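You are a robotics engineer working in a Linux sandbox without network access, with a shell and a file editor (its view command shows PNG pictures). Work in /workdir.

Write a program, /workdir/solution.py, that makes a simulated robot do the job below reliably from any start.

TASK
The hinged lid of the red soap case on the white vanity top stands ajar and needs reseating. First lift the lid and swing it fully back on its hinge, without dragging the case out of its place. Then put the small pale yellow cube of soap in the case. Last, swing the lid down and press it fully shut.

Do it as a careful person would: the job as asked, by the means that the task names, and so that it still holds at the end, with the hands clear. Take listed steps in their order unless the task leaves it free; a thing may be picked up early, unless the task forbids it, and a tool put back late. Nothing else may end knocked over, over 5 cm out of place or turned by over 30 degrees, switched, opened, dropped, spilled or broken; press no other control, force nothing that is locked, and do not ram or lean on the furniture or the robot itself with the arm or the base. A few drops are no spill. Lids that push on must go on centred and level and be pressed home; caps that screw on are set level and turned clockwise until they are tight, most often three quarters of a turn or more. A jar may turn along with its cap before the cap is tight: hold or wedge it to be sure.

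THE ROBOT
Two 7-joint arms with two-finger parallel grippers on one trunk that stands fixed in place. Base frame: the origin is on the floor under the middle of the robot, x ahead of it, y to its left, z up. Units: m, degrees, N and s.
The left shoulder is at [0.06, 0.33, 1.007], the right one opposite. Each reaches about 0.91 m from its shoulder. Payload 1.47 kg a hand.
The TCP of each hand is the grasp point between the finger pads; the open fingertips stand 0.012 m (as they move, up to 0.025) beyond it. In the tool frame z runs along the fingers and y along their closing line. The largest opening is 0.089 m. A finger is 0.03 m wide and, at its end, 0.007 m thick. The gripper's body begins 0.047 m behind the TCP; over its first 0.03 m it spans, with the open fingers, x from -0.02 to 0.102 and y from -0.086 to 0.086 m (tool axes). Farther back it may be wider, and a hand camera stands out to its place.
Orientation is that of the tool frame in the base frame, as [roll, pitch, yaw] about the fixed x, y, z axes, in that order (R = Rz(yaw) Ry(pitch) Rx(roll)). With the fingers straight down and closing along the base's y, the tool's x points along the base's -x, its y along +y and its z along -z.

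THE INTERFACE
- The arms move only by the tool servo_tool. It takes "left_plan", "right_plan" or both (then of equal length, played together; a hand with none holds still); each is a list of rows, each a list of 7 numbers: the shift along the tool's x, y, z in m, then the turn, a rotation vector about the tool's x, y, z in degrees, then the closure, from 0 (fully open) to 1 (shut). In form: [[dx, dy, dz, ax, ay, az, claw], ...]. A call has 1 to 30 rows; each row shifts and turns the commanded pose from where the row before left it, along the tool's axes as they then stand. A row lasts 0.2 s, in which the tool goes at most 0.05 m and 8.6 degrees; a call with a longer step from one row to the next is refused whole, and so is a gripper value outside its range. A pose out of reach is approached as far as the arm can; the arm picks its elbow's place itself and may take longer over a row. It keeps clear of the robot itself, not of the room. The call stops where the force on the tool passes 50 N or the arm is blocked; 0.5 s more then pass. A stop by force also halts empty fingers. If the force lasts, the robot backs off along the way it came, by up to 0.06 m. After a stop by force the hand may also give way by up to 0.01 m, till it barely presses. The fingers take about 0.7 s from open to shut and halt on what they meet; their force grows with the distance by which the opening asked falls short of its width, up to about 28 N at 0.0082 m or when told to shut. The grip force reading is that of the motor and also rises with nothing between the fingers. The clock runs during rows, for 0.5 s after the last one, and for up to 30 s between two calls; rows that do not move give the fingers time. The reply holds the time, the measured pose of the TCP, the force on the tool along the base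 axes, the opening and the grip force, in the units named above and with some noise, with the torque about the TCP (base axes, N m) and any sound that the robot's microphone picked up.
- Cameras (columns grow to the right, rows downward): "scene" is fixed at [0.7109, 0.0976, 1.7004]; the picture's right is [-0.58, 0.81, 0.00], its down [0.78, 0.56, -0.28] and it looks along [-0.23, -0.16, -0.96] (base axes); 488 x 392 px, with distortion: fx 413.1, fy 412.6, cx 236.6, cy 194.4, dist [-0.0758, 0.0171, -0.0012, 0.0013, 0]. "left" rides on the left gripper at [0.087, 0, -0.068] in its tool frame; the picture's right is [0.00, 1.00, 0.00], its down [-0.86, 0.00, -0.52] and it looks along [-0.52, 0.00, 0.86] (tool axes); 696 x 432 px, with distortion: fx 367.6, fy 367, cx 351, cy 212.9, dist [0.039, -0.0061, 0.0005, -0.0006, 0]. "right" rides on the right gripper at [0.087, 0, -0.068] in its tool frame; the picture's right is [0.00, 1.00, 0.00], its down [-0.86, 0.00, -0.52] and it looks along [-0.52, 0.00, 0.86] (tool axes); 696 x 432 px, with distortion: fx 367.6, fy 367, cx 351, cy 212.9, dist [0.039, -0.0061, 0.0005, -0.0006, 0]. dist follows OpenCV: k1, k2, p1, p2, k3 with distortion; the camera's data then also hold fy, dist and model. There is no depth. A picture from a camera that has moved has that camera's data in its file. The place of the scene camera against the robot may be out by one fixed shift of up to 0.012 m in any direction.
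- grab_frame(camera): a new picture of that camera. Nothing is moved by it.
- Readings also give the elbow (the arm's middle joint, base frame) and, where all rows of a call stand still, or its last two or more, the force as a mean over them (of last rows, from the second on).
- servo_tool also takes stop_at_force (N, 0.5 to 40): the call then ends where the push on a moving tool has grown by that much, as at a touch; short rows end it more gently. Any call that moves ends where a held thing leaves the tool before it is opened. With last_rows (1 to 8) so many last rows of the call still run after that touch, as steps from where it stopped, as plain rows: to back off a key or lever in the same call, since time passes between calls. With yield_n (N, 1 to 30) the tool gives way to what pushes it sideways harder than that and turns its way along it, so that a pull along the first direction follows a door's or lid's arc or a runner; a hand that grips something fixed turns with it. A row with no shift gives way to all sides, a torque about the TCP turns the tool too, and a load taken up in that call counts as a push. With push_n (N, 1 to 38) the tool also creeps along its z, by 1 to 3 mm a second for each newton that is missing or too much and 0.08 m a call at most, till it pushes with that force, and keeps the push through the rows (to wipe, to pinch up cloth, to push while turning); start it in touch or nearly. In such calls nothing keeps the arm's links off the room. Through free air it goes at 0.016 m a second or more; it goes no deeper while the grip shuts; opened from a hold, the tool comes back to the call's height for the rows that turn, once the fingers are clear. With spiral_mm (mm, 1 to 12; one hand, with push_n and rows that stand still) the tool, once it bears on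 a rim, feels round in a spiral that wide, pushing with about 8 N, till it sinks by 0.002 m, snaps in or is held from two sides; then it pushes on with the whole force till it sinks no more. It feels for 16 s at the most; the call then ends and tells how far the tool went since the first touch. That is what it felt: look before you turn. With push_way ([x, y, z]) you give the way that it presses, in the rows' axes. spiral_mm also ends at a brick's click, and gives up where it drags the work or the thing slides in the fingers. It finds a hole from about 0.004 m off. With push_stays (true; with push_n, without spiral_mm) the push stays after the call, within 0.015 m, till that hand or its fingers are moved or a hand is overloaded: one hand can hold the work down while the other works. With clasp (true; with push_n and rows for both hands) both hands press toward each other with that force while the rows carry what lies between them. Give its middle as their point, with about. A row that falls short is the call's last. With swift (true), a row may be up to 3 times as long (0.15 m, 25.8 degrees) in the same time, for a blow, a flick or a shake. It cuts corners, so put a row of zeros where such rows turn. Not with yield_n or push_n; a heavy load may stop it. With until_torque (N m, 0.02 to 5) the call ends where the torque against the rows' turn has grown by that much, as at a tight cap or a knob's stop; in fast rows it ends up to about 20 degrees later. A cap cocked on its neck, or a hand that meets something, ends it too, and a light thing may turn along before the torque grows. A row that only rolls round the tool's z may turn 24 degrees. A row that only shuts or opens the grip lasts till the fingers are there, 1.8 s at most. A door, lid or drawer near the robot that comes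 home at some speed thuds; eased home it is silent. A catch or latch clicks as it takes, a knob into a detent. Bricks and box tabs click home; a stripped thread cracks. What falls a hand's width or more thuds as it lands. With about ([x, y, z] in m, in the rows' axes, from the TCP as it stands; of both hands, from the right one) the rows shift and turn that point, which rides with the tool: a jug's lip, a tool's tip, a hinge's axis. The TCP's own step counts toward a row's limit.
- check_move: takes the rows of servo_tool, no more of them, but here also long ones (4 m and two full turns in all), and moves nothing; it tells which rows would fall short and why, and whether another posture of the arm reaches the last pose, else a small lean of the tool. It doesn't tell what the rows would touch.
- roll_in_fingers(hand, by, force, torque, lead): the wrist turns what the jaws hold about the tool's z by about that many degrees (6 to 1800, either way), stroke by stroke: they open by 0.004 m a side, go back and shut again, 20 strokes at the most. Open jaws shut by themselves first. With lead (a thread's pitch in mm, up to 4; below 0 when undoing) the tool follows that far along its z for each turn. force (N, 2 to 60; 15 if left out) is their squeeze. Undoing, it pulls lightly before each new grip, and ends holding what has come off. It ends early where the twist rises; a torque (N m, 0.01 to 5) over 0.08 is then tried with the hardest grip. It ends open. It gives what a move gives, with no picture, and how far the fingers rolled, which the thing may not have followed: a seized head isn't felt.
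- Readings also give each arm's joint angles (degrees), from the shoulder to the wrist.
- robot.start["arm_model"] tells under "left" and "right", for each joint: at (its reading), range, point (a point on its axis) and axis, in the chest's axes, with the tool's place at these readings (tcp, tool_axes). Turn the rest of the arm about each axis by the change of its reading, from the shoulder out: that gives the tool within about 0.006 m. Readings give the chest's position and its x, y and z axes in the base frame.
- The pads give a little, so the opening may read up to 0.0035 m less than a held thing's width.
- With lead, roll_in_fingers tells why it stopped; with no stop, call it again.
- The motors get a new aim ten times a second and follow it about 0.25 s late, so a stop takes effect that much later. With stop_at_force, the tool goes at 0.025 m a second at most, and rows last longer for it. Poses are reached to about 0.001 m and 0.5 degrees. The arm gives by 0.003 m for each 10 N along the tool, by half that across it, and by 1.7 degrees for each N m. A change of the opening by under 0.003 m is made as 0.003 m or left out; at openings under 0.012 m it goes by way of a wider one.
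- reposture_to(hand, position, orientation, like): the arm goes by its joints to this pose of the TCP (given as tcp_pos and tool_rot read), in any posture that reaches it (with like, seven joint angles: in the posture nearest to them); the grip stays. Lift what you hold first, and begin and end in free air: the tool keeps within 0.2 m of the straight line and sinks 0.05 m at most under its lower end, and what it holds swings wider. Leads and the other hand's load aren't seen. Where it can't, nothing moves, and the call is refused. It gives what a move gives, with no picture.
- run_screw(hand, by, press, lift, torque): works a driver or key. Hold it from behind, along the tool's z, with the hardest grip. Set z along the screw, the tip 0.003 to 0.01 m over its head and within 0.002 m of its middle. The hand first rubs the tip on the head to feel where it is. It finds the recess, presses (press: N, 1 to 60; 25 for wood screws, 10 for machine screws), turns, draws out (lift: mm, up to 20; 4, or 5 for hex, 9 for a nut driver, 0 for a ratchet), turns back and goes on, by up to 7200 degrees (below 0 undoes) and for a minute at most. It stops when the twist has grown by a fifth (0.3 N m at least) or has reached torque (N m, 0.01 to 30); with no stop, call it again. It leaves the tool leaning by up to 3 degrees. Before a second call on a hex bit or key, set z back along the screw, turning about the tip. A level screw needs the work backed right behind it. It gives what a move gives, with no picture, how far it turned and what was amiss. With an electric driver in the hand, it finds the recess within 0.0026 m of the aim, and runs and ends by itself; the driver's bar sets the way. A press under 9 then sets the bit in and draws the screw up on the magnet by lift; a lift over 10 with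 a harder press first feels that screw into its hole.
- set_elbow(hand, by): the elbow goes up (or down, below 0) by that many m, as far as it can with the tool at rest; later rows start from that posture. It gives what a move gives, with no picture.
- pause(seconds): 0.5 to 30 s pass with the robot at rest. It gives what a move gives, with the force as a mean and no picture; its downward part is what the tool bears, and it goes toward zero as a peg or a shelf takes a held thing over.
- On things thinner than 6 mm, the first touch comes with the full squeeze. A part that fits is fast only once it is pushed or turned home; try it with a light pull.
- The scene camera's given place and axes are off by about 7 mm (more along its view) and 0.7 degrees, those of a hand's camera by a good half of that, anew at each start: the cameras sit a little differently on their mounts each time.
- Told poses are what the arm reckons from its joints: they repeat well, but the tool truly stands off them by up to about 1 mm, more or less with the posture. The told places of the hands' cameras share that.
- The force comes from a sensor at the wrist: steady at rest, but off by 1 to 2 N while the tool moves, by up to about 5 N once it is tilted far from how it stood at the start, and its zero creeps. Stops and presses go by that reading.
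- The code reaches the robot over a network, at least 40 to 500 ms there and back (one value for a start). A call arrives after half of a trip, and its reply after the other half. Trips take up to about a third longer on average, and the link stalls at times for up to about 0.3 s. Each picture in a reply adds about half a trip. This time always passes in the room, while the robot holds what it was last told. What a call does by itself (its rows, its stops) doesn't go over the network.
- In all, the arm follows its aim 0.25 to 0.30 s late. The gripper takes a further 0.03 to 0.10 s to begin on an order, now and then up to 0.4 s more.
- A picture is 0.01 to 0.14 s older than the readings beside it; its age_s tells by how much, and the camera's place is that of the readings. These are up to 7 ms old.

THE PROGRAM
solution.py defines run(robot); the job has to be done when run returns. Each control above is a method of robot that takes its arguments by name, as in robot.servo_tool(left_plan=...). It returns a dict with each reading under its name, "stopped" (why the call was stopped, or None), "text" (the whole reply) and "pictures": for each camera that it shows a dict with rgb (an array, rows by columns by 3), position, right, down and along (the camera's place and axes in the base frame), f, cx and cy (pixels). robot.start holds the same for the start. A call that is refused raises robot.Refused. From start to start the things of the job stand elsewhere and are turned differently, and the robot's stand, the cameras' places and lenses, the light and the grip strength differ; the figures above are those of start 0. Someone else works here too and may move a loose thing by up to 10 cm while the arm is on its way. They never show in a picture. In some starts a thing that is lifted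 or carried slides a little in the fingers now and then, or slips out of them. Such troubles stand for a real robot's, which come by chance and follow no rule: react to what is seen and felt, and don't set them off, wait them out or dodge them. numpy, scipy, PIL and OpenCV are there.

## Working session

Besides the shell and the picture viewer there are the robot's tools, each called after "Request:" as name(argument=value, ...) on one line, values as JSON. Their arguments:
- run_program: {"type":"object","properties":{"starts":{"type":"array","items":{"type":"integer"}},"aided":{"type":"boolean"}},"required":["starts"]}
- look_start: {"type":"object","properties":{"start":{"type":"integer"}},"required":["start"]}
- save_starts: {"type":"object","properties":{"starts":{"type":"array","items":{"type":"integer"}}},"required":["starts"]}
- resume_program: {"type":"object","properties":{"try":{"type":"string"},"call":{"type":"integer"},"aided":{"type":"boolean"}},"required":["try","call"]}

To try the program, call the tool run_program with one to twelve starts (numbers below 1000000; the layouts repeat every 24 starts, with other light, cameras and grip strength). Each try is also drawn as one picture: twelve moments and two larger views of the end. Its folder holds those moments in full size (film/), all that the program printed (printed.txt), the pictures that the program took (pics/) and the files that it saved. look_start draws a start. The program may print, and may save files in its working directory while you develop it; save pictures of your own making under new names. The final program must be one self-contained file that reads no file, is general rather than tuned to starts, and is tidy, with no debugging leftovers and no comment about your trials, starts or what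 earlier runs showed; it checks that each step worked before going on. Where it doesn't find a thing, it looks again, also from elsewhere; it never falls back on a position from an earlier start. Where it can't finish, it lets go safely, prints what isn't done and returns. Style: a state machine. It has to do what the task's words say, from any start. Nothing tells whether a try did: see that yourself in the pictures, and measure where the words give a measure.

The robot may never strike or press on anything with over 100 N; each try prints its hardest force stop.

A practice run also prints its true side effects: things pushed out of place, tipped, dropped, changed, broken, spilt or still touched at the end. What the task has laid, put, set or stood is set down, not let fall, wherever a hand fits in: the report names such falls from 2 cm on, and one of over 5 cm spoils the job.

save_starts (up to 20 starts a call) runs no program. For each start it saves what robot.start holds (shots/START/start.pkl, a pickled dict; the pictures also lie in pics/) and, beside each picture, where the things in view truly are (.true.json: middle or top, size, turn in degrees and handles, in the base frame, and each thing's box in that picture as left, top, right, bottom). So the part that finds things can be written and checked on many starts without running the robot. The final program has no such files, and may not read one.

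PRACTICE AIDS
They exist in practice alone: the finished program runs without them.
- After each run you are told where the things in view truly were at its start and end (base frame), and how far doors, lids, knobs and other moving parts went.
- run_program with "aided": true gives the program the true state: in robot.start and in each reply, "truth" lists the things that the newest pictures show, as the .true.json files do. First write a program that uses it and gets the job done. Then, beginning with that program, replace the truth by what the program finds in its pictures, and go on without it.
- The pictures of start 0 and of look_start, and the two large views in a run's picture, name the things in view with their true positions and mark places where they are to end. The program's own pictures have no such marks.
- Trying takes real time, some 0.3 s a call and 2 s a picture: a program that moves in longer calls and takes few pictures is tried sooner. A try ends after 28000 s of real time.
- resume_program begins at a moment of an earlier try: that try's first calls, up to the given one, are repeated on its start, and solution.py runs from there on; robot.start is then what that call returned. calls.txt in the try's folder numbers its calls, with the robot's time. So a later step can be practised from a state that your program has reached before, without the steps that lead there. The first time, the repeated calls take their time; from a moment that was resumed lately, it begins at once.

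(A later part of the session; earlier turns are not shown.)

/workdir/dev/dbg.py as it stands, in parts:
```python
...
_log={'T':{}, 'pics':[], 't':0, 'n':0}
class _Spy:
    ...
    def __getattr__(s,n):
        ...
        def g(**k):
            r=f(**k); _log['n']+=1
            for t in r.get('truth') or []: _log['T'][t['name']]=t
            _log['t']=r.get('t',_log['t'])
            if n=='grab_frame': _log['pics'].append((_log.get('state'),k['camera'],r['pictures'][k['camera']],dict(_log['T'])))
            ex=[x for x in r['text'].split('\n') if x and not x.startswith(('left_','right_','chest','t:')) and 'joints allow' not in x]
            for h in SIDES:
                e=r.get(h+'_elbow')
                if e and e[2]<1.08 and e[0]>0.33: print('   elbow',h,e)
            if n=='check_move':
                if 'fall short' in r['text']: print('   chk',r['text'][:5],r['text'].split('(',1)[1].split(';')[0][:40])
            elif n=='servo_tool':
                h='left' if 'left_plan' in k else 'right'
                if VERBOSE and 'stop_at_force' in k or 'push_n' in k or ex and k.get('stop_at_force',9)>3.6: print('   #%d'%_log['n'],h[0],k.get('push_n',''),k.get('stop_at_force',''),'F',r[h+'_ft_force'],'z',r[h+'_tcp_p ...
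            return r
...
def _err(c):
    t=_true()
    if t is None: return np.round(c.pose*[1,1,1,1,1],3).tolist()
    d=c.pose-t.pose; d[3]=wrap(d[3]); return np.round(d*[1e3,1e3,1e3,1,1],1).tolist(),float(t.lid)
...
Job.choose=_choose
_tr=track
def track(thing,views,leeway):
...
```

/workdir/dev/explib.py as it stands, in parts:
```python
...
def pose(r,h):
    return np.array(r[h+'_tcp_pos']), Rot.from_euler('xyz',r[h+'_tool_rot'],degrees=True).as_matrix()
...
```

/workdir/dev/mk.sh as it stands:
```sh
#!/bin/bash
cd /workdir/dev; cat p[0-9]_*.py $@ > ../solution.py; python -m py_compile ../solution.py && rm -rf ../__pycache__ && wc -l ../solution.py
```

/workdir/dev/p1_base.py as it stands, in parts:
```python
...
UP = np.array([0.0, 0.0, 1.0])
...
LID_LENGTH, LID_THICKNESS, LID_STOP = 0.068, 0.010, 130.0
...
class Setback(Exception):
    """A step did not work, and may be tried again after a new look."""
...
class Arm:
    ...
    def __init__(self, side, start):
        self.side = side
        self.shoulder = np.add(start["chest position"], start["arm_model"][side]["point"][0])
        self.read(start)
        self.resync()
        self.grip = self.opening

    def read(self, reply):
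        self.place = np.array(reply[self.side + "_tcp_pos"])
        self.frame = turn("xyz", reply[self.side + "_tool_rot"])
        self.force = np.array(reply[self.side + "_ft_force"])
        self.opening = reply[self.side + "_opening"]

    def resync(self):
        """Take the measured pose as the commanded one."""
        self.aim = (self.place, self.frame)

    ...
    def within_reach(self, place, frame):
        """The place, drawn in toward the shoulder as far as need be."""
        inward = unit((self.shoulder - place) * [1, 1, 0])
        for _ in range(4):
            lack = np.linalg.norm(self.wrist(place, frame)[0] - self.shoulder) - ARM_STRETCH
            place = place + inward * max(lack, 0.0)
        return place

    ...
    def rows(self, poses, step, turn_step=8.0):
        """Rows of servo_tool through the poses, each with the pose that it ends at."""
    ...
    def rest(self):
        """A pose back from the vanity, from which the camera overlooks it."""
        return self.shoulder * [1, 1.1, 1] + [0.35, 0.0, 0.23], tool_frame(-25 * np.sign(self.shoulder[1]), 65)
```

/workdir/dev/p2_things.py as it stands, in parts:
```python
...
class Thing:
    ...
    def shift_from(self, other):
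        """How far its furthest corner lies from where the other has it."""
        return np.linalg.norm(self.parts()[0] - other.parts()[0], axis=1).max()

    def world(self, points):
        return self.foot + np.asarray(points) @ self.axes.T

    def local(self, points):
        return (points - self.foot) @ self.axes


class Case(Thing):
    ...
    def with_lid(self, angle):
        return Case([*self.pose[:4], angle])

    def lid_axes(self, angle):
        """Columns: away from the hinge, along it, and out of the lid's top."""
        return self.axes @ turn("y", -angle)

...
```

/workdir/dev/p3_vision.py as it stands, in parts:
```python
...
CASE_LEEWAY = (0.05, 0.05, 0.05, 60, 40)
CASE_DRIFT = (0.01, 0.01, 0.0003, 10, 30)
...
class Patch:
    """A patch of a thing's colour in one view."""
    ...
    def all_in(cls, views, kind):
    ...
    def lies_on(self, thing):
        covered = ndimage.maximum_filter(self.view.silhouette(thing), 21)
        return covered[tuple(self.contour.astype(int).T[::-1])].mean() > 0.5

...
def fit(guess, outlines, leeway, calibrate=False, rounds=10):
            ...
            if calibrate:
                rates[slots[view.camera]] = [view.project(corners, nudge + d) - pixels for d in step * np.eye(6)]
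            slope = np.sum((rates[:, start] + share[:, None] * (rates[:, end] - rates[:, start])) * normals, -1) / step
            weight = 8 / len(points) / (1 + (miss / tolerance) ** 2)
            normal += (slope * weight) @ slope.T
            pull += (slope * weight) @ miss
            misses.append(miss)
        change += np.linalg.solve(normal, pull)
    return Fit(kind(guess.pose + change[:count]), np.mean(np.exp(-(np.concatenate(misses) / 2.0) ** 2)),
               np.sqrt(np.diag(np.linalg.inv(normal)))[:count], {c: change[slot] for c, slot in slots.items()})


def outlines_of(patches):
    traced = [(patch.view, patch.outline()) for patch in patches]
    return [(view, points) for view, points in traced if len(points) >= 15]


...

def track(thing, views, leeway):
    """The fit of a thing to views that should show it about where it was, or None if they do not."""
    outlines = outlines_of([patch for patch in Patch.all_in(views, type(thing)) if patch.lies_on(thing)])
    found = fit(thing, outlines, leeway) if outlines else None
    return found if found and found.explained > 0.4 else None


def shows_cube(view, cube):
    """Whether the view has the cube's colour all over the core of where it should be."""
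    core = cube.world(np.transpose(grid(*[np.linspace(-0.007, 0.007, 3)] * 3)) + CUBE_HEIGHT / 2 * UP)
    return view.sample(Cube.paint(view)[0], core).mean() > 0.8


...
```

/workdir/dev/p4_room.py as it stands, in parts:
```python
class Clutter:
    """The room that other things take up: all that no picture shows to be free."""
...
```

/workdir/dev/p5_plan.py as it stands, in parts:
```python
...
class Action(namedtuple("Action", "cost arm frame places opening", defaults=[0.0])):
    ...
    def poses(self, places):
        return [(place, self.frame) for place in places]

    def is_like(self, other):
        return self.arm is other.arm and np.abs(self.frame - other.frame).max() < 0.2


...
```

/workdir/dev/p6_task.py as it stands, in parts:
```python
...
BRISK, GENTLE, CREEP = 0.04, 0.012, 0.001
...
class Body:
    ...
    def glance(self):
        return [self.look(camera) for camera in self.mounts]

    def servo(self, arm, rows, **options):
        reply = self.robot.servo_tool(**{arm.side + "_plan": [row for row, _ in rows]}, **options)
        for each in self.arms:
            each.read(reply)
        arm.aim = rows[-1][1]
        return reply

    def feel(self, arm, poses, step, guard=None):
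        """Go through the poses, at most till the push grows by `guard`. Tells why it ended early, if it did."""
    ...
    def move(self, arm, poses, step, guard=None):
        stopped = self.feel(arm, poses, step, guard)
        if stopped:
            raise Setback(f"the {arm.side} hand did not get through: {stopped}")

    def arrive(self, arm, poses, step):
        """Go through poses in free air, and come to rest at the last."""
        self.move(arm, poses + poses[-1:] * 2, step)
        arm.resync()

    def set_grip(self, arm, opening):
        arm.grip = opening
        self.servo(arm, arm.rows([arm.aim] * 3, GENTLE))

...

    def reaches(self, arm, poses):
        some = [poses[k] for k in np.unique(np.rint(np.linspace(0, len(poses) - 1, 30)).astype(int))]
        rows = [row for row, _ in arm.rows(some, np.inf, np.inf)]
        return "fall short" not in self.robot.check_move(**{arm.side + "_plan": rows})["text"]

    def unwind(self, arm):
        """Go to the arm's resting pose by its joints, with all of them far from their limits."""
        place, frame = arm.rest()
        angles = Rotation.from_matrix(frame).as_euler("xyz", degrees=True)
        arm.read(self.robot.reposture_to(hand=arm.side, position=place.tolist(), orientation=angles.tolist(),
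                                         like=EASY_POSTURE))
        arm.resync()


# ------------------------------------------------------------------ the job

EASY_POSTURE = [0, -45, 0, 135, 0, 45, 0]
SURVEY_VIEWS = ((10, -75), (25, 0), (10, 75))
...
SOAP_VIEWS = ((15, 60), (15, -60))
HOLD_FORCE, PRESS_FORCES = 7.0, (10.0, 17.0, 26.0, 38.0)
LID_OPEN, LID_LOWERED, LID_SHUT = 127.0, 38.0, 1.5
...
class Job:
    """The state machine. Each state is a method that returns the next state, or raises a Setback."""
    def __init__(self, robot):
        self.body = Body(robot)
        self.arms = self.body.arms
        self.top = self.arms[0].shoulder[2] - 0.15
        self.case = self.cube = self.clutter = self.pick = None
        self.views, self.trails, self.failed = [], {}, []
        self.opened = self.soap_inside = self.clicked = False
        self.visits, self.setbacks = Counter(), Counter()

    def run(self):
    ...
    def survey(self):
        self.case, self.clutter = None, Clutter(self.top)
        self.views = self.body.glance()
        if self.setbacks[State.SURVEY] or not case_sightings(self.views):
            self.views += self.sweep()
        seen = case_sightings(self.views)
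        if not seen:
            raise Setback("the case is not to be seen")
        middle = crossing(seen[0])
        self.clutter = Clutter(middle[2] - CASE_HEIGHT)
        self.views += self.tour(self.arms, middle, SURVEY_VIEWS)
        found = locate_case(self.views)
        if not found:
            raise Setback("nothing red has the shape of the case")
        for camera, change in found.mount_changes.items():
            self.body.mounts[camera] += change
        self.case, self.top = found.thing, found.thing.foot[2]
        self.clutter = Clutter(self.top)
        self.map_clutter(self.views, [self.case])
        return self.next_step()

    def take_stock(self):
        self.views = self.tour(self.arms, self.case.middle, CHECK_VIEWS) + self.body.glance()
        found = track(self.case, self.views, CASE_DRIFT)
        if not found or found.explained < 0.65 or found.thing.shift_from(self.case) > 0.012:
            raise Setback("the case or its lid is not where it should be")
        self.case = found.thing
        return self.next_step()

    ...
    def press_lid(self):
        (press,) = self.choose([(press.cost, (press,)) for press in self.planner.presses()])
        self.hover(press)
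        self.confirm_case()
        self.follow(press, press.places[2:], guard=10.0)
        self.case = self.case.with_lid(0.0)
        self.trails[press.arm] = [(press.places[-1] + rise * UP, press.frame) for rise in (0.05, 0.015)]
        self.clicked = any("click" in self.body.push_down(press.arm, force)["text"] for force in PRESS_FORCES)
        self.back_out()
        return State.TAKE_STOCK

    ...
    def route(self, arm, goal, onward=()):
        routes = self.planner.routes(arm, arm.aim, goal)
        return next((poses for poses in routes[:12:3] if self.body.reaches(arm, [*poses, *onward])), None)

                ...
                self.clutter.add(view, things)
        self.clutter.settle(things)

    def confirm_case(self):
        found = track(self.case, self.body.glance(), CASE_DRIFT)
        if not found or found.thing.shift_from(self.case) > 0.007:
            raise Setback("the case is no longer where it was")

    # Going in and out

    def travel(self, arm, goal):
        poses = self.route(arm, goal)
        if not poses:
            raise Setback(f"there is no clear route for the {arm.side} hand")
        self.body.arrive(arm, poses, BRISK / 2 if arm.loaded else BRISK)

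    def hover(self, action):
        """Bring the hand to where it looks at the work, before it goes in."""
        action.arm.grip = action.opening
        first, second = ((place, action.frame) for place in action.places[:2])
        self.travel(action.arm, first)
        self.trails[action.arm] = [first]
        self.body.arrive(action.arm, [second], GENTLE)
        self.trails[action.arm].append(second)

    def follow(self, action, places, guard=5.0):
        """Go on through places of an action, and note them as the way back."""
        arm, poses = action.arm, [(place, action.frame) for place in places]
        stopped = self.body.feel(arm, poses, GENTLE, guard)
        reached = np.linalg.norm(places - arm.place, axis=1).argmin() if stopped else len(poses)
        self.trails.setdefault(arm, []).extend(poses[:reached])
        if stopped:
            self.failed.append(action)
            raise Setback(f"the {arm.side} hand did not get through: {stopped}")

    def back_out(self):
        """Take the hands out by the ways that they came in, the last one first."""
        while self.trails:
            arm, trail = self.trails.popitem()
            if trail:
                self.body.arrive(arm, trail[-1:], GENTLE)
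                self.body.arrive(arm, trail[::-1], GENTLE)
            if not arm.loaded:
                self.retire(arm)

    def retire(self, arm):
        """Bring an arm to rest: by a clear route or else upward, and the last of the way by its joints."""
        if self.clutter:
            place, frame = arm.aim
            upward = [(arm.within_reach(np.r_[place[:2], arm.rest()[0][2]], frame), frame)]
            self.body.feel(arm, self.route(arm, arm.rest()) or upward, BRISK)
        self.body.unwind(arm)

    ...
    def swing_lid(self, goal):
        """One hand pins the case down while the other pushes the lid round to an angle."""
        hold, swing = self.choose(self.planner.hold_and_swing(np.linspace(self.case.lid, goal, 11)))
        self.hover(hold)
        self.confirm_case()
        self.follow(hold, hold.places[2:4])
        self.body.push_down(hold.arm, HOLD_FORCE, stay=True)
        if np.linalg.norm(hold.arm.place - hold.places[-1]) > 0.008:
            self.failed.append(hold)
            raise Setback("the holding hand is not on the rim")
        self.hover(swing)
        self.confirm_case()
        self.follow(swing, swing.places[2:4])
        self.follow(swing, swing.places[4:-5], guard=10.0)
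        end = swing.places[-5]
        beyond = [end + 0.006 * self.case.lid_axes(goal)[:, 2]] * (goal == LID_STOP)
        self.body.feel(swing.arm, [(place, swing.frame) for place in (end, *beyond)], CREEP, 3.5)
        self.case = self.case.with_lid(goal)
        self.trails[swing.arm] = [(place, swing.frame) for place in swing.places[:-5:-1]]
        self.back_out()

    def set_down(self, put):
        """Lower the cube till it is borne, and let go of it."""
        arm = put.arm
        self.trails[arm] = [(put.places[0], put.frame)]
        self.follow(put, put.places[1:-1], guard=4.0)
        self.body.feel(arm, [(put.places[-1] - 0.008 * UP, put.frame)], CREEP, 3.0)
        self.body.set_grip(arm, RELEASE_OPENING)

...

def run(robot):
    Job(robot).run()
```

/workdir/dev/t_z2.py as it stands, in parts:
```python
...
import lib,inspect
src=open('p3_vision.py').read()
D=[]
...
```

```bash
cd /workdir/dev && python - <<'EOF'
s=open('p3_vision.py').read()
a=s.index("def track("); b=s.index("def shows_cube(")
s=s[:a]+'''def outlines_on(thing, views):
    """The outlines in views that should show a thing about where it was."""
    return outlines_of([patch for patch in Patch.all_in(views, type(thing)) if patch.lies_on(thing)])


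'''+s[b:]
s=s.replace("np.mean(np.exp(-(np.concatenate(misses) / 2.0) ** 2))","np.mean(np.exp(-(np.concatenate(misses or [[np.inf]]) / 2.0) ** 2))")
open('p3_vision.py','w').write(s)

s=open('p1_base.py').read()
s=s.replace("        self.grip = self.opening\n","        self.grip, self.idle_force = self.opening, self.force\n")
open('p1_base.py','w').write(s)

s=open('p5_plan.py').read()
s=s.replace('''    def is_like(self, other):''','''    def moved(self, before, after):
        """The same action for a thing that stands a little differently."""
        return self._replace(places=after.world(before.local(self.places)))

    def is_like(self, other):''')
open('p5_plan.py','w').write(s)

s=open('p6_task.py').read()
a=s.index("    def set_grip("); b=s.index("    def reaches(")
s=s[:a]+'''    def ease_off(self, arm, pose):
        """Go to a pose in free air from a touch, which may have bent the arm."""
        for _ in range(4):
            self.feel(arm, [pose] * 3, GENTLE)
            arm.resync()
            if np.linalg.norm(arm.place - pose[0]) < 0.002:
                break

    def set_grip(self, arm, opening):
        arm.grip = opening
        self.servo(arm, arm.rows([arm.aim] * 3, GENTLE))

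    def push_down(self, arm, force, **options):
        """Push straight down with a force. Tells whether something clicked."""
        way, reading = (-arm.aim[1][2]).tolist(), float(np.clip(force + arm.idle_force[2], 1, 38))
        for _ in range(2):
            reply = self.servo(arm, arm.rows([arm.aim] * 12, GENTLE), push_n=reading, push_way=way, **options)
            arm.resync()
            if "click" in reply["text"] or arm.force[2] > reading - 0.3 * force:
                return "click" in reply["text"]
        raise Setback(f"the {arm.side} hand finds nothing to press on")

'''+s[b:]
s=s.replace('''        self.move(arm, poses + poses[-1:] * 2, step)
        arm.resync()
''','''        self.move(arm, poses + poses[-1:] * 2, step)
        arm.resync()
        arm.idle_force = arm.force
''')
s=s.replace('''        arm.read(self.robot.reposture_to(hand=arm.side, position=place.tolist(), orientation=angles.tolist(),
                                         like=EASY_POSTURE))
        arm.resync()
''','''        try:
            arm.read(self.robot.reposture_to(hand=arm.side, position=place.tolist(), orientation=angles.tolist(),
                                             like=EASY_POSTURE))
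        except self.robot.Refused:
            if np.linalg.norm(arm.place - place) > 0.03:
                raise
        arm.resync()
''')
s=s.replace("        self.case = self.cube = self.clutter = self.pick = None\n        self.views, self.trails, self.failed = [], {}, []",
"        self.clutter = Clutter(self.top)\n        self.case = self.cube = self.pick = None\n        self.views, self.outlines, self.trails, self.failed = [], [], {}, []")
s=s.replace('''        for camera, change in found.mount_changes.items():
            self.body.mounts[camera] += change
        self.case, self.top = found.thing, found.thing.foot[2]
        self.clutter = Clutter(self.top)
''','''        self.adopt(found)
        self.outlines = outlines_on(self.case, self.views)
        self.clutter = Clutter(self.top)
''')
s=s.replace('''        found = track(self.case, self.views, CASE_DRIFT)
        if not found or found.explained < 0.65 or''','''        self.outlines = []
        found = fit(self.case, outlines_on(self.case, self.views), CASE_DRIFT)
        if found.explained < 0.65 or''')
a=s.index("    def confirm_case("); b=s.index("    # Going in and out")
s=s[:a]+'''    def adopt(self, found):
        for camera, change in found.mount_changes.items():
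            self.body.mounts[camera] += change
        self.case, self.top = found.thing, found.thing.foot[2]

    def confirm_case(self):
        """Check from where the hands are that the case has stayed put; these views also sharpen a fresh survey."""
        outlines = outlines_on(self.case, self.body.glance())
        found = fit(self.case, outlines, CASE_DRIFT)
        if found.explained < 0.35 or found.thing.shift_from(self.case) > 0.009:
            raise Setback("the case is no longer where it was")
        if self.outlines:
            self.adopt(fit(self.case, self.outlines + outlines, CASE_LEEWAY, True))
            self.outlines = []

'''+s[b:]
s=s.replace('''        self.clicked = any("click" in self.body.push_down(press.arm, force)["text"] for force in PRESS_FORCES)''','''        self.clicked = any(self.body.push_down(press.arm, force) for force in PRESS_FORCES)''')
s=s.replace('''                self.body.arrive(arm, trail[-1:], GENTLE)
''','''                self.body.ease_off(arm, trail[-1])
''')
s=s.replace('''        if self.clutter:
            place, frame = arm.aim
            upward = [(arm.within_reach(np.r_[place[:2], arm.rest()[0][2]], frame), frame)]
            self.body.feel(arm, self.route(arm, arm.rest()) or upward, BRISK)
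''','''        place, frame = arm.aim
        upward = [(arm.within_reach(np.r_[place[:2], arm.rest()[0][2]], frame), frame)]
        self.body.feel(arm, self.route(arm, arm.rest()) or upward, BRISK)
''')
a=s.index("        self.hover(hold)"); b=s.index("    def set_down(")
s=s[:a]+'''        planned_for = self.case
        self.hover(hold)
        self.confirm_case()
        hold, swing = hold.moved(planned_for, self.case), swing.moved(planned_for, self.case)
        self.follow(hold, hold.places[2:4])
        self.body.push_down(hold.arm, HOLD_FORCE, push_stays=True)
        if np.linalg.norm(hold.arm.place - hold.places[-1]) > 0.012:
            self.failed.append(hold)
            raise Setback("the holding hand is not on the rim")
        self.hover(swing)
        self.confirm_case()
        self.follow(swing, swing.places[2:4])
        self.follow(swing, swing.places[4:-5], guard=12.0)
        if goal == LID_STOP:
            self.feel_for_stop(swing)
        else:
            self.follow(swing, swing.places[-5:-4], guard=12.0)
        self.case = self.case.with_lid(goal)
        self.trails[swing.arm] = swing.poses(swing.places[:-5:-1])
        self.back_out()

    def feel_for_stop(self, swing):
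        """Push the lid on till it meets its stop, and a little harder if that seems to come early."""
        end, onward = swing.places[-5], self.case.lid_axes(LID_STOP)[:, 2]
        for guard, places in ((5.0, [end, end + 0.010 * onward]), (8.0, [end + 0.010 * onward])):
            self.body.feel(swing.arm, swing.poses(places), CREEP, guard)
            if (swing.arm.place - end) @ onward > 0:
                break

'''+s[b:]
s=s.replace("HOLD_FORCE, PRESS_FORCES = 7.0,","HOLD_FORCE, PRESS_FORCES = 10.0,")
s=s.replace("first, second = ((place, action.frame) for place in action.places[:2])","first, second = action.poses(action.places[:2])")
s=s.replace("arm, poses = action.arm, [(place, action.frame) for place in places]","arm, poses = action.arm, action.poses(places)")
s=s.replace("[(press.places[-1] + rise * UP, press.frame) for rise in (0.05, 0.015)]","press.poses(press.places[-1] + np.outer((0.05, 0.015), UP))")
open('p6_task.py','w').write(s)

s=open('dbg.py').read()
s=s.replace("e[2]<1.08","e[2]<1.03")
a=s.index("_tr=track"); b=s.index("def run(robot)")
s=s[:a]+'''_fit=fit
def fit(thing,o,leeway,*a,**k):
    f=_fit(thing,o,leeway,*a,**k)
    if leeway is CASE_DRIFT and (f.explained<0.55 or f.thing.shift_from(thing)>0.004): print('   track %.2f %.1f'%(f.explained,1e3*f.thing.shift_from(thing)))
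    return f
_fs=Job.feel_for_stop
def _ffs(s,sw):
    n=_log['n']; _fs(s,sw); print('   stop at %.1f after %d calls'%(1e3*(sw.arm.place-sw.places[-5])@s.case.lid_axes(130)[:,2],_log['n']-n),_err(s.case)[0])
Job.feel_for_stop=_ffs
'''+s[b:]
s=s.replace("k.get('stop_at_force',9)>3.6","max(abs(x) for x in k[h+'_plan'][-1][:3])>0.0011 or ex and 'FORCE' not in ' '.join(ex).replace('the force on the tool changed','FORCE')")
s=s.replace("k.get('push_n','')","round(k.get('push_n',0),1)")
open('dbg.py','w').write(s)
EOF
./mk.sh dbg.py
```

```text
1365 ../solution.py
```

Request:
run_program(starts=[2,4,7,8,9,10,16,17], aided=true)

```text
start 2: the program ran to its end; ended at 443 s after 206 calls; force stops 0; side effects: none; picture: runs/017_start2/film.png
truly, at the start (base frame, m): soap case lid middle [0.635, 0.157, 0.875], turned to 29.8 degrees (shut 0.0, open 130.0); soap cube middle [0.74, -0.029, 0.832], turned -49.0 degrees; soap case middle [0.633, 0.164, 0.836], turned -163.0 degrees; drinking glass middle [0.569, 0.39, 0.868], turned -90.0 degrees; hair roller middle [0.689, 0.35, 0.851], turned -90.0 degrees; hair roller middle [0.689, 0.41, 0.851], turned -90.0 degrees
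truly, at the end (base frame, m): soap case lid middle [0.633, 0.165, 0.858], turned to -0.0 degrees (shut 0.0, open 130.0); soap case middle [0.633, 0.165, 0.836], turned -162.0 degrees; brush head middle [0.678, 0.57, 1.032], turned to -0.0 degrees (shut 0.0, open 360.0); drinking glass middle [0.569, 0.39, 0.868], turned -90.0 degrees
truly, parts that move: soap case lid turns from 0 (shut) to 130 (open) degrees: 29.8 at the start, -0 to 130 on the way, -0 at the end; brush head turns from 0 (shut) to 360 (open) degrees: -0 at the start, -0 to -0 on the way, -0 at the end; roller heater switch turns from -9 (shut) to 9 (open) degrees: -9 at the start, -9 to -9 on the way, -9 at the end; vaporiser switch turns from -9 (shut) to 9 (open) degrees: -9 at the start, -9 to -9 on the way, -9 at the end; toothbrush button slides from 0 (shut) to 3 (open) mm: -0 at the start, -0 to -0 on the way, -0 at the end; charger contact lid turns from 0 (shut) to 100 (open) degrees: 100 at the start, 100 to 100 on the way, 100 at the end; hair dryer switch turns from -9 (shut) to 9 (open) degrees: -9 at the start, -9 to -9 on the way, -9 at the end; vanity top right drawer slides from 0 (shut) to 362 (open) mm: 0 at the start, 0 to 0 on the way, 0 at the end
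#35 t74 ([1.2, 0.3, 1.7, 0.5, 0.7], 29.8) OPEN_LID
  plan ['r 0.26 t65 h0 c90', 'l* 0.04 t30 h-72 c18']
   #45 r 10.0  F [-2.2, -1.8, 10.6] z 0.8671 
   stop at 1.6 after 1 calls [0.2, -0.5, 1.4, 0.7, -98.7]
#80 t178 ([1.4, 0.7, 1.4, 0.1, 1.9], 130.0) FIND_SOAP
  plan ['l 0.35 t23 h-48 c-48', 'l 0.03 t23 h-78 c-78']
  plan ['l 0.03 t23 h-78 c-78']
#130 t276 ([1.3, 0.8, 1.4, 0.2, 2.0], 130.0) LOWER_LID
  plan ['l 0.08 t37 h-15 c75', 'r 0.02 t38 h83 c108']
   #140 l 9.7  F [-1.4, 1.4, 9.5] z 0.8739 
#175 t378 ([1.4, 0.1, 1.3, 0.1, 0.7], 37.8) PRESS_LID
  plan ['l 0.02 t0 h-165 c15']
   #184 l 9.7  F [-2.0, 0.8, 9.3] z 0.8911 
   #185 l 16.7  F [-3.7, 1.8, 16.5] z 0.8886 heard: click
#206 t441 ([1.9, -0.2, 1.2, 0.1, -0.4], -0.0) DONE
Done: the lid was swung back, the soap is in the case and the lid is shut.
end t441 calls 206 pics 52 cpu 35

start 4: the program ran to its end; ended at 390 s after 207 calls; force stops 0; side effects: none; picture: runs/017_start4/film.png
truly, at the start (base frame, m): soap case lid middle [0.649, -0.082, 0.875], turned to 29.8 degrees (shut 0.0, open 130.0); soap cube middle [0.57, -0.208, 0.832], turned -86.0 degrees; soap case middle [0.65, -0.075, 0.836], turned 168.0 degrees; drinking glass middle [0.569, 0.34, 0.868], turned -90.0 degrees
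truly, at the end (base frame, m): soap case lid middle [0.649, -0.076, 0.858], turned to -0.0 degrees (shut 0.0, open 130.0); soap case middle [0.649, -0.076, 0.836], turned 169.0 degrees; brush head middle [0.678, 0.52, 1.032], turned to -0.0 degrees (shut 0.0, open 360.0); drinking glass middle [0.569, 0.34, 0.868], turned -90.0 degrees; toothbrush button middle [0.674, 0.52, 0.91], slid to -0.0 (shut 0.0, open 0.003)
truly, parts that move: soap case lid turns from 0 (shut) to 130 (open) degrees: 29.8 at the start, -0 to 130 on the way, -0 at the end; toothbrush button slides from 0 (shut) to 3 (open) mm: -0 at the start, -0 to -0 on the way, -0 at the end; brush head turns from 0 (shut) to 360 (open) degrees: -0 at the start, -0 to -0 on the way, -0 at the end; charger contact lid turns from 0 (shut) to 100 (open) degrees: 100 at the start, 100 to 100 on the way, 100 at the end; vaporiser switch turns from -9 (shut) to 9 (open) degrees: -9 at the start, -9 to -9 on the way, -9 at the end; roller heater switch turns from -9 (shut) to 9 (open) degrees: -9 at the start, -9 to -9 on the way, -9 at the end; hair dryer switch turns from -9 (shut) to 9 (open) degrees: -9 at the start, -9 to -9 on the way, -9 at the end; vanity top right drawer slides from 0 (shut) to 362 (open) mm: 0 at the start, 0 to 0 on the way, 0 at the end
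#35 t64 ([0.1, 0.4, 3.5, 0.2, -0.2], 29.8) OPEN_LID
  plan ['l 0.67 t50 h-80 c19', 'r* 0.20 t48 h-31 c7']
   #45 l 11.8  F [-2.4, 1.8, 11.3] z 0.87 
   stop at 2.5 after 1 calls [-0.9, 1.4, 3.4, 0.2, -100.4]
#80 t154 ([1.1, 1.1, 3.4, -0.3, 1.0], 130.0) FIND_SOAP
  plan ['r 0.07 t15 h4 c4', 'r 0.01 t15 h79 c79']
  plan ['r 0.01 t15 h79 c79']
#130 t237 ([1.3, 1.0, 3.4, -0.4, 0.7], 130.0) LOWER_LID
  plan ['l 0.08 t37 h-75 c15', 'r 0.00 t25 h79 c-101']
   #140 l 11.5  F [-3.2, 1.5, 10.8] z 0.8735 
#176 t330 ([0.6, -0.1, 3.3, -0.5, -0.6], 38.1) PRESS_LID
  plan ['r 0.03 t10 h45 c135']
   #185 r 10.3  F [-1.5, -0.1, 9.5] z 0.8909 
   #186 r 17.3  F [-5.7, -1.6, 17.1] z 0.8885 heard: click
#207 t389 ([0.3, 0.3, 3.2, -0.4, -1.2], -0.0) DONE
Done: the lid was swung back, the soap is in the case and the lid is shut.
end t389 calls 207 pics 52 cpu 35

start 7: the program ran to its end; ended at 406 s after 206 calls; force stops 0; side effects: none; picture: runs/017_start7/film.png
truly, at the start (base frame, m): soap case lid middle [0.543, 0.103, 0.875], turned to 29.8 degrees (shut 0.0, open 130.0); soap cube middle [0.588, 0.195, 0.832], turned -158.0 degrees; soap case middle [0.543, 0.096, 0.836], turned 0.0 degrees; drinking glass middle [0.569, 0.39, 0.868], turned -90.0 degrees; hair roller middle [0.689, 0.35, 0.851], turned -90.0 degrees; hair roller middle [0.689, 0.41, 0.851], turned -90.0 degrees; hair dryer middle [0.749, -0.171, 0.852], turned -90.0 degrees
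truly, at the end (base frame, m): soap case lid middle [0.542, 0.09, 0.858], turned to -0.0 degrees (shut 0.0, open 130.0); soap case middle [0.542, 0.09, 0.836], turned -4.0 degrees; brush head middle [0.678, 0.57, 1.032], turned to -0.0 degrees (shut 0.0, open 360.0); drinking glass middle [0.569, 0.39, 0.868], turned -90.0 degrees
truly, parts that move: soap case lid turns from 0 (shut) to 130 (open) degrees: 29.8 at the start, -0 to 130 on the way, -0 at the end; brush head turns from 0 (shut) to 360 (open) degrees: -0 at the start, -0 to -0 on the way, -0 at the end; roller heater switch turns from -9 (shut) to 9 (open) degrees: -9 at the start, -9 to -9 on the way, -9 at the end; vaporiser switch turns from -9 (shut) to 9 (open) degrees: -9 at the start, -9 to -9 on the way, -9 at the end; charger contact lid turns from 0 (shut) to 100 (open) degrees: 100 at the start, 100 to 100 on the way, 100 at the end; hair dryer switch turns from -9 (shut) to 9 (open) degrees: -9 at the start, -9 to -9 on the way, -9 at the end; vanity top right drawer slides from 0 (shut) to 362 (open) mm: 0 at the start, 0 to 0 on the way, 0 at the end; toothbrush button slides from 0 (shut) to 3 (open) mm: -0 at the start, -0 to -0 on the way, -0 at the end
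#35 t67 ([-0.6, -1.0, 0.5, 0.3, 0.8], 29.8) OPEN_LID
  plan ['r 0.23 t57 h30 c-60', 'l* 0.00 t10 h90 c0']
   #45 r 8.7  F [-1.3, -3.0, 8.4] z 0.8678 
   stop at 3.3 after 1 calls [-2.6, -3.0, 0.6, 0.4, -99.1]
#80 t160 ([-0.9, -0.5, 0.8, 0.2, -0.8], 130.0) FIND_SOAP
  plan ['l 2.57 t38 h-67 c-67', 'l 0.64 t23 h83 c83']
  plan ['l 0.64 t23 h83 c83']
   track 0.58 8.7
   track 0.86 8.5
#131 t260 ([-0.0, -0.1, 0.8, 0.2, -0.6], 130.0) LOWER_LID
  plan ['r 0.06 t25 h30 c120', 'l 0.00 t25 h-94 c-94']
   #141 r 9.2  F [-1.3, -1.7, 9.1] z 0.8743 
#176 t353 ([-0.6, -0.7, 0.9, 0.5, -0.0], 35.6) PRESS_LID
  plan ['l 0.02 t0 h-90 c-0']
   #185 l 9.9  F [-1.9, 0.5, 9.5] z 0.8878 heard: click
#206 t405 ([-0.5, -1.1, 1.0, 0.2, -0.2], -0.0) DONE
Done: the lid was swung back, the soap is in the case and the lid is shut.
end t405 calls 206 pics 52 cpu 39

start 8: the program ran to its end; ended at 400 s after 206 calls; force stops 0; side effects: none; picture: runs/017_start8/film.png
truly, at the start (base frame, m): soap case lid middle [0.631, 0.159, 0.875], turned to 29.8 degrees (shut 0.0, open 130.0); soap cube middle [0.629, -0.011, 0.832], turned 172.0 degrees; soap case middle [0.624, 0.161, 0.836], turned -110.0 degrees; drinking glass middle [0.619, 0.29, 0.868], turned -90.0 degrees; tissue wad middle [0.607, 0.523, 0.834], turned -89.0 degrees; toothbrush button middle [0.724, 0.47, 0.91], slid to -0.0 (shut 0.0, open 0.003); electric toothbrush middle [0.739, 0.47, 0.93], turned -90.0 degrees; hair roller middle [0.739, 0.31, 0.851], turned -90.0 degrees; lotion bottle middle [0.669, 0.64, 0.911], turned -90.0 degrees; hair roller middle [0.739, 0.25, 0.851], turned -90.0 degrees
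truly, at the end (base frame, m): soap case lid middle [0.625, 0.159, 0.858], turned to -0.0 degrees (shut 0.0, open 130.0); soap case middle [0.626, 0.158, 0.836], turned -110.0 degrees; brush head middle [0.728, 0.47, 1.032], turned to -0.0 degrees (shut 0.0, open 360.0); drinking glass middle [0.619, 0.29, 0.868], turned -90.0 degrees
truly, parts that move: soap case lid turns from 0 (shut) to 130 (open) degrees: 29.8 at the start, -0 to 130 on the way, -0 at the end; toothbrush button slides from 0 (shut) to 3 (open) mm: -0 at the start, -0 to -0 on the way, -0 at the end; brush head turns from 0 (shut) to 360 (open) degrees: -0 at the start, -0 to -0 on the way, -0 at the end; roller heater switch turns from -9 (shut) to 9 (open) degrees: -9 at the start, -9 to -9 on the way, -9 at the end; vaporiser switch turns from -9 (shut) to 9 (open) degrees: -9 at the start, -9 to -9 on the way, -9 at the end; charger contact lid turns from 0 (shut) to 100 (open) degrees: 100 at the start, 100 to 100 on the way, 100 at the end; bottle pump slides from 0 (shut) to 12 (open) mm: -0 at the start, -0 to -0 on the way, -0 at the end; vanity top middle drawer slides from 0 (shut) to 362 (open) mm: 0 at the start, 0 to 0 on the way, 0 at the end
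#35 t68 ([-0.7, -0.1, 0.9, -0.1, 0.7], 29.8) OPEN_LID
  plan ['r 0.26 t65 h30 c120', 'l* 0.04 t18 h37 c73']
   #45 r 12.0  F [-1.7, -3.7, 11.8] z 0.8653 
   stop at 3.0 after 1 calls [-2.4, -1.2, -0.3, 1.0, -99.1]
#80 t163 ([-0.5, 0.0, -0.1, -0.2, -0.5], 130.0) FIND_SOAP
  plan ['l 0.01 t8 h-8 c-8', 'l 0.00 t8 h-23 c-23']
  plan ['l 0.00 t8 h-23 c-23']
#130 t246 ([-0.3, 0.1, 0.1, -0.2, -0.6], 130.0) LOWER_LID
  plan ['r 0.14 t48 h60 c150', 'l* 0.00 t5 h-20 c70']
   #140 r 11.7  F [1.9, -1.8, 11.6] z 0.8703 
#175 t342 ([-0.5, -0.1, 0.2, -0.2, 0.2], 36.7) PRESS_LID
  plan ['l 0.03 t0 h165 c-105']
   #184 l 10.0  F [-2.8, 1.0, 9.6] z 0.8903 
   #185 l 17.0  F [-4.1, 0.8, 16.5] z 0.888 heard: click
#206 t399 ([-0.9, 0.3, 0.2, -0.2, -0.1], -0.0) DONE
Done: the lid was swung back, the soap is in the case and the lid is shut.
end t399 calls 206 pics 52 cpu 38

start 9: the program ran to its end; ended at 364 s after 205 calls; force stops 0; side effects: none; picture: runs/017_start9/film.png
truly, at the start (base frame, m): soap case lid middle [0.739, 0.026, 0.875], turned to 29.8 degrees (shut 0.0, open 130.0); soap cube middle [0.564, -0.214, 0.832], turned 140.0 degrees; soap case middle [0.734, 0.031, 0.836], turned -136.0 degrees; hair dryer middle [0.749, -0.221, 0.852], turned -90.0 degrees; hair dryer switch middle [0.744, -0.262, 0.872], turned to -9.0 degrees (shut -9.0, open 9.0); drinking glass middle [0.569, 0.34, 0.868], turned -90.0 degrees
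truly, at the end (base frame, m): soap case lid middle [0.737, 0.029, 0.858], turned to -0.0 degrees (shut 0.0, open 130.0); soap case middle [0.737, 0.029, 0.836], turned -136.0 degrees; brush head middle [0.678, 0.52, 1.032], turned to -0.0 degrees (shut 0.0, open 360.0); drinking glass middle [0.569, 0.34, 0.868], turned -90.0 degrees; toothbrush button middle [0.674, 0.52, 0.91], slid to -0.0 (shut 0.0, open 0.003)
truly, parts that move: soap case lid turns from 0 (shut) to 130 (open) degrees: 29.8 at the start, -0 to 130 on the way, -0 at the end; hair dryer switch turns from -9 (shut) to 9 (open) degrees: -9 at the start, -9 to -9 on the way, -9 at the end; toothbrush button slides from 0 (shut) to 3 (open) mm: -0 at the start, -0 to -0 on the way, -0 at the end; brush head turns from 0 (shut) to 360 (open) degrees: -0 at the start, -0 to -0 on the way, -0 at the end; vaporiser switch turns from -9 (shut) to 9 (open) degrees: -9 at the start, -9 to -9 on the way, -9 at the end; roller heater switch turns from -9 (shut) to 9 (open) degrees: -9 at the start, -9 to -9 on the way, -9 at the end; charger contact lid turns from 0 (shut) to 100 (open) degrees: 100 at the start, 100 to 100 on the way, 100 at the end; vanity top right drawer slides from 0 (shut) to 362 (open) mm: 0 at the start, 0 to 0 on the way, 0 at the end
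#35 t60 ([-1.0, -0.8, 1.0, -0.1, 0.1], 29.8) OPEN_LID
  plan ['l 0.25 t57 h-45 c45', 'r 0.39 t45 h44 c134']
   #45 l 10.3  F [-1.4, 0.9, 10.2] z 0.8665 
   stop at 3.7 after 1 calls [-2.7, 1.5, 0.4, -0.0, -100.0]
#80 t147 ([0.0, -0.3, 0.3, -0.3, -0.8], 130.0) FIND_SOAP
  plan ['l 0.36 t23 h-41 c-41', 'l 0.02 t23 h-41 c-41']
  plan ['l 0.02 t23 h-41 c-41']
#130 t227 ([-0.1, -0.2, 0.2, -0.3, -0.7], 130.0) LOWER_LID
  plan ['l 0.22 t29 h-73 c-9', 'r 0.07 t30 h35 c134']
   #140 l 10.3  F [-1.4, 0.8, 10.0] z 0.8736 
   track 0.68 4.2
#175 t314 ([-0.1, -1.2, 0.2, -1.1, -0.7], 36.8) PRESS_LID
  plan ['l 0.20 t20 h-30 c-120']
   #184 l 10.0  F [-2.5, 0.9, 9.5] z 0.8875 heard: click
#205 t364 ([0.2, -0.3, 0.2, -0.5, -0.9], -0.0) DONE
Done: the lid was swung back, the soap is in the case and the lid is shut.
end t364 calls 205 pics 52 cpu 33

start 10: the program ran to its end; ended at 369 s after 206 calls; force stops 0; side effects: none; picture: runs/017_start10/film.png
truly, at the start (base frame, m): soap case lid middle [0.644, 0.131, 0.875], turned to 29.8 degrees (shut 0.0, open 130.0); soap cube middle [0.567, -0.236, 0.832], turned -81.0 degrees; soap case middle [0.65, 0.128, 0.836], turned 61.0 degrees; drinking glass middle [0.569, 0.34, 0.868], turned -90.0 degrees; hair dryer middle [0.749, -0.22, 0.852], turned -90.0 degrees
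truly, at the end (base frame, m): soap case lid middle [0.644, 0.128, 0.858], turned to -0.0 degrees (shut 0.0, open 130.0); soap case middle [0.644, 0.128, 0.836], turned 61.0 degrees; brush head middle [0.678, 0.52, 1.032], turned to -0.0 degrees (shut 0.0, open 360.0); drinking glass middle [0.569, 0.34, 0.868], turned -90.0 degrees; toothbrush button middle [0.674, 0.52, 0.91], slid to -0.0 (shut 0.0, open 0.003)
truly, parts that move: soap case lid turns from 0 (shut) to 130 (open) degrees: 29.8 at the start, -0 to 130 on the way, -0 at the end; toothbrush button slides from 0 (shut) to 3 (open) mm: -0 at the start, -0 to -0 on the way, -0 at the end; brush head turns from 0 (shut) to 360 (open) degrees: -0 at the start, -0 to -0 on the way, -0 at the end; roller heater switch turns from -9 (shut) to 9 (open) degrees: -9 at the start, -9 to -9 on the way, -9 at the end; vaporiser switch turns from -9 (shut) to 9 (open) degrees: -9 at the start, -9 to -9 on the way, -9 at the end; charger contact lid turns from 0 (shut) to 100 (open) degrees: 100 at the start, 100 to 100 on the way, 100 at the end; hair dryer switch turns from -9 (shut) to 9 (open) degrees: -9 at the start, -9 to -9 on the way, -9 at the end; vanity top right drawer slides from 0 (shut) to 362 (open) mm: 0 at the start, 0 to 0 on the way, 0 at the end
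#35 t63 ([-0.2, 0.3, 1.5, -0.3, 1.0], 29.8) OPEN_LID
  plan ['r 0.30 t57 h75 c-15', 'l* 0.19 t0 h151 c61']
   #45 r 10.1  F [-1.8, -1.3, 10.4] z 0.8683 
   stop at 1.3 after 1 calls [0.0, -1.7, 0.5, -0.5, -98.6]
#80 t150 ([0.2, 0.4, 0.6, 0.3, 0.5], 130.0) FIND_SOAP
  plan ['l 0.71 t30 h-80 c-80', 'l 0.56 t15 h-35 c-35']
  plan ['l 0.56 t15 h-35 c-35']
#130 t233 ([0.1, 0.3, 0.7, 0.3, 0.6], 130.0) LOWER_LID
  plan ['r 0.08 t37 h75 c-15', 'l 0.00 t15 h-29 c-29']
   #140 r 10.2  F [-1.8, -1.1, 10.3] z 0.8732 
#175 t313 ([-0.1, 0.0, 0.7, 0.2, 1.3], 38.2) PRESS_LID
  plan ['l 0.01 t0 h150 c60']
   #184 l 10.4  F [-2.0, 1.3, 10.4] z 0.8904 
   #185 l 17.4  F [-2.3, 0.9, 17.0] z 0.8883 heard: click
#206 t368 ([-0.5, 0.3, 0.8, 0.2, 0.3], -0.0) DONE
Done: the lid was swung back, the soap is in the case and the lid is shut.
end t368 calls 206 pics 52 cpu 32

start 16: the program ran to its end; ended at 396 s after 207 calls; force stops 0; side effects: none; picture: runs/017_start16/film.png
truly, at the start (base frame, m): soap case lid middle [0.574, 0.138, 0.875], turned to 29.8 degrees (shut 0.0, open 130.0); soap cube middle [0.616, 0.011, 0.832], turned 3.0 degrees; soap case middle [0.576, 0.145, 0.836], turned 161.0 degrees; drinking glass middle [0.569, 0.34, 0.868], turned -90.0 degrees; hair dryer middle [0.749, -0.221, 0.852], turned -90.0 degrees; hair roller middle [0.689, 0.3, 0.851], turned -90.0 degrees
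truly, at the end (base frame, m): soap case lid middle [0.576, 0.142, 0.858], turned to -0.0 degrees (shut 0.0, open 130.0); soap case middle [0.576, 0.142, 0.836], turned 161.0 degrees; brush head middle [0.678, 0.52, 1.032], turned to -0.0 degrees (shut 0.0, open 360.0); drinking glass middle [0.569, 0.34, 0.868], turned -90.0 degrees; toothbrush button middle [0.674, 0.52, 0.91], slid to -0.0 (shut 0.0, open 0.003)
truly, parts that move: soap case lid turns from 0 (shut) to 130 (open) degrees: 29.8 at the start, -0 to 130 on the way, -0 at the end; brush head turns from 0 (shut) to 360 (open) degrees: -0 at the start, -0 to -0 on the way, -0 at the end; toothbrush button slides from 0 (shut) to 3 (open) mm: -0 at the start, -0 to -0 on the way, -0 at the end; roller heater switch turns from -9 (shut) to 9 (open) degrees: -9 at the start, -9 to -9 on the way, -9 at the end; vaporiser switch turns from -9 (shut) to 9 (open) degrees: -9 at the start, -9 to -9 on the way, -9 at the end; charger contact lid turns from 0 (shut) to 100 (open) degrees: 100 at the start, 100 to 100 on the way, 100 at the end; hair dryer switch turns from -9 (shut) to 9 (open) degrees: -9 at the start, -9 to -9 on the way, -9 at the end; vanity top middle drawer slides from 0 (shut) to 362 (open) mm: 0 at the start, 0 to 0 on the way, 0 at the end
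#35 t67 ([-0.1, -0.4, 2.1, -0.1, 0.7], 29.8) OPEN_LID
  plan ['r 0.62 t66 h-16 c76', 'l 0.00 t20 h-109 c-109']
   #45 r 8.9  F [-2.3, 0.8, 8.8] z 0.8632 
   stop at 0.9 after 2 calls [-1.7, 0.5, 0.6, -0.2, -100.0]
#81 t167 ([0.1, -0.8, 0.8, -0.1, -0.6], 130.0) FIND_SOAP
  plan ['l 0.00 t0 h92 c92', 'l 0.00 t0 h77 c77']
  plan ['l 0.00 t0 h77 c77']
#131 t255 ([0.2, 0.4, 0.9, -0.1, -0.3], 130.0) LOWER_LID
  plan ['l 0.08 t37 h-90 c-0', 'r 0.00 t35 h71 c71']
   #141 l 10.5  F [-1.0, 0.4, 10.8] z 0.8734 
#176 t341 ([0.2, -0.6, 1.0, -0.0, 0.4], 37.2) PRESS_LID
  plan ['l 0.02 t0 h165 c-15']
   #185 l 10.4  F [-2.4, 0.7, 9.9] z 0.8904 
   #186 l 17.4  F [-2.8, 1.3, 17.8] z 0.8881 heard: click
#207 t396 ([0.2, 0.0, 0.9, 0.0, 0.8], -0.0) DONE
Done: the lid was swung back, the soap is in the case and the lid is shut.
end t396 calls 207 pics 52 cpu 34

start 17: the program ran to its end; ended at 408 s after 208 calls; force stops 0; side effects: none; picture: runs/017_start17/film.png
truly, at the start (base frame, m): soap case lid middle [0.669, 0.02, 0.875], turned to 29.8 degrees (shut 0.0, open 130.0); soap cube middle [0.647, 0.182, 0.832], turned -178.0 degrees; soap case middle [0.67, 0.027, 0.836], turned 173.0 degrees; drinking glass middle [0.569, 0.34, 0.868], turned -90.0 degrees; hair dryer middle [0.749, -0.221, 0.852], turned -90.0 degrees; hair roller middle [0.689, 0.3, 0.851], turned -90.0 degrees
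truly, at the end (base frame, m): soap case lid middle [0.67, 0.028, 0.858], turned to -0.0 degrees (shut 0.0, open 130.0); soap case middle [0.67, 0.027, 0.836], turned 173.0 degrees; brush head middle [0.678, 0.52, 1.032], turned to -0.0 degrees (shut 0.0, open 360.0); drinking glass middle [0.569, 0.34, 0.868], turned -90.0 degrees; toothbrush button middle [0.674, 0.52, 0.91], slid to -0.0 (shut 0.0, open 0.003)
truly, parts that move: soap case lid turns from 0 (shut) to 130 (open) degrees: 29.8 at the start, -0 to 130 on the way, -0 at the end; toothbrush button slides from 0 (shut) to 3 (open) mm: -0 at the start, -0 to -0 on the way, -0 at the end; brush head turns from 0 (shut) to 360 (open) degrees: -0 at the start, -0 to -0 on the way, -0 at the end; vaporiser switch turns from -9 (shut) to 9 (open) degrees: -9 at the start, -9 to -9 on the way, -9 at the end; roller heater switch turns from -9 (shut) to 9 (open) degrees: -9 at the start, -9 to -9 on the way, -9 at the end; charger contact lid turns from 0 (shut) to 100 (open) degrees: 100 at the start, 100 to 100 on the way, 100 at the end; hair dryer switch turns from -9 (shut) to 9 (open) degrees: -9 at the start, -9 to -9 on the way, -9 at the end; vanity top right drawer slides from 0 (shut) to 362 (open) mm: 0 at the start, 0 to 0 on the way, 0 at the end
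#35 t66 ([-0.7, -0.3, 2.1, -0.4, 0.2], 29.8) OPEN_LID
  plan ['r 0.79 t66 h-1 c91', 'l 0.02 t25 h-59 c-97']
   #45 r 10.1  F [-1.0, 0.0, 9.8] z 0.8647 
   stop at 1.9 after 1 calls [-3.0, -0.5, 2.8, 0.6, -100.4]
#80 t159 ([-0.6, -0.3, 2.6, -0.5, -0.3], 130.0) FIND_SOAP
  plan ['l 0.05 t15 h93 c93', 'l 0.11 t15 h-87 c-87']
  plan ['l 0.11 t15 h-87 c-87']
#132 t258 ([-0.5, -0.5, 2.5, -0.6, -0.5], 130.0) LOWER_LID
  plan ['l 0.08 t25 h-45 c45', 'r 0.02 t38 h57 c-98']
   #142 l 10.5  F [-2.1, 0.5, 10.6] z 0.8743 
#177 t349 ([-0.7, -0.1, 2.5, -0.2, -0.8], 38.3) PRESS_LID
  plan ['l 0.04 t10 h-30 c60']
   #186 l 10.7  F [-2.1, 0.8, 10.8] z 0.8899 
   #187 l 17.7  F [-3.3, 1.9, 17.7] z 0.8875 heard: click
#208 t407 ([-1.5, 0.3, 2.4, -0.4, -0.5], -0.0) DONE
Done: the lid was swung back, the soap is in the case and the lid is shut.
end t407 calls 208 pics 52 cpu 37
```

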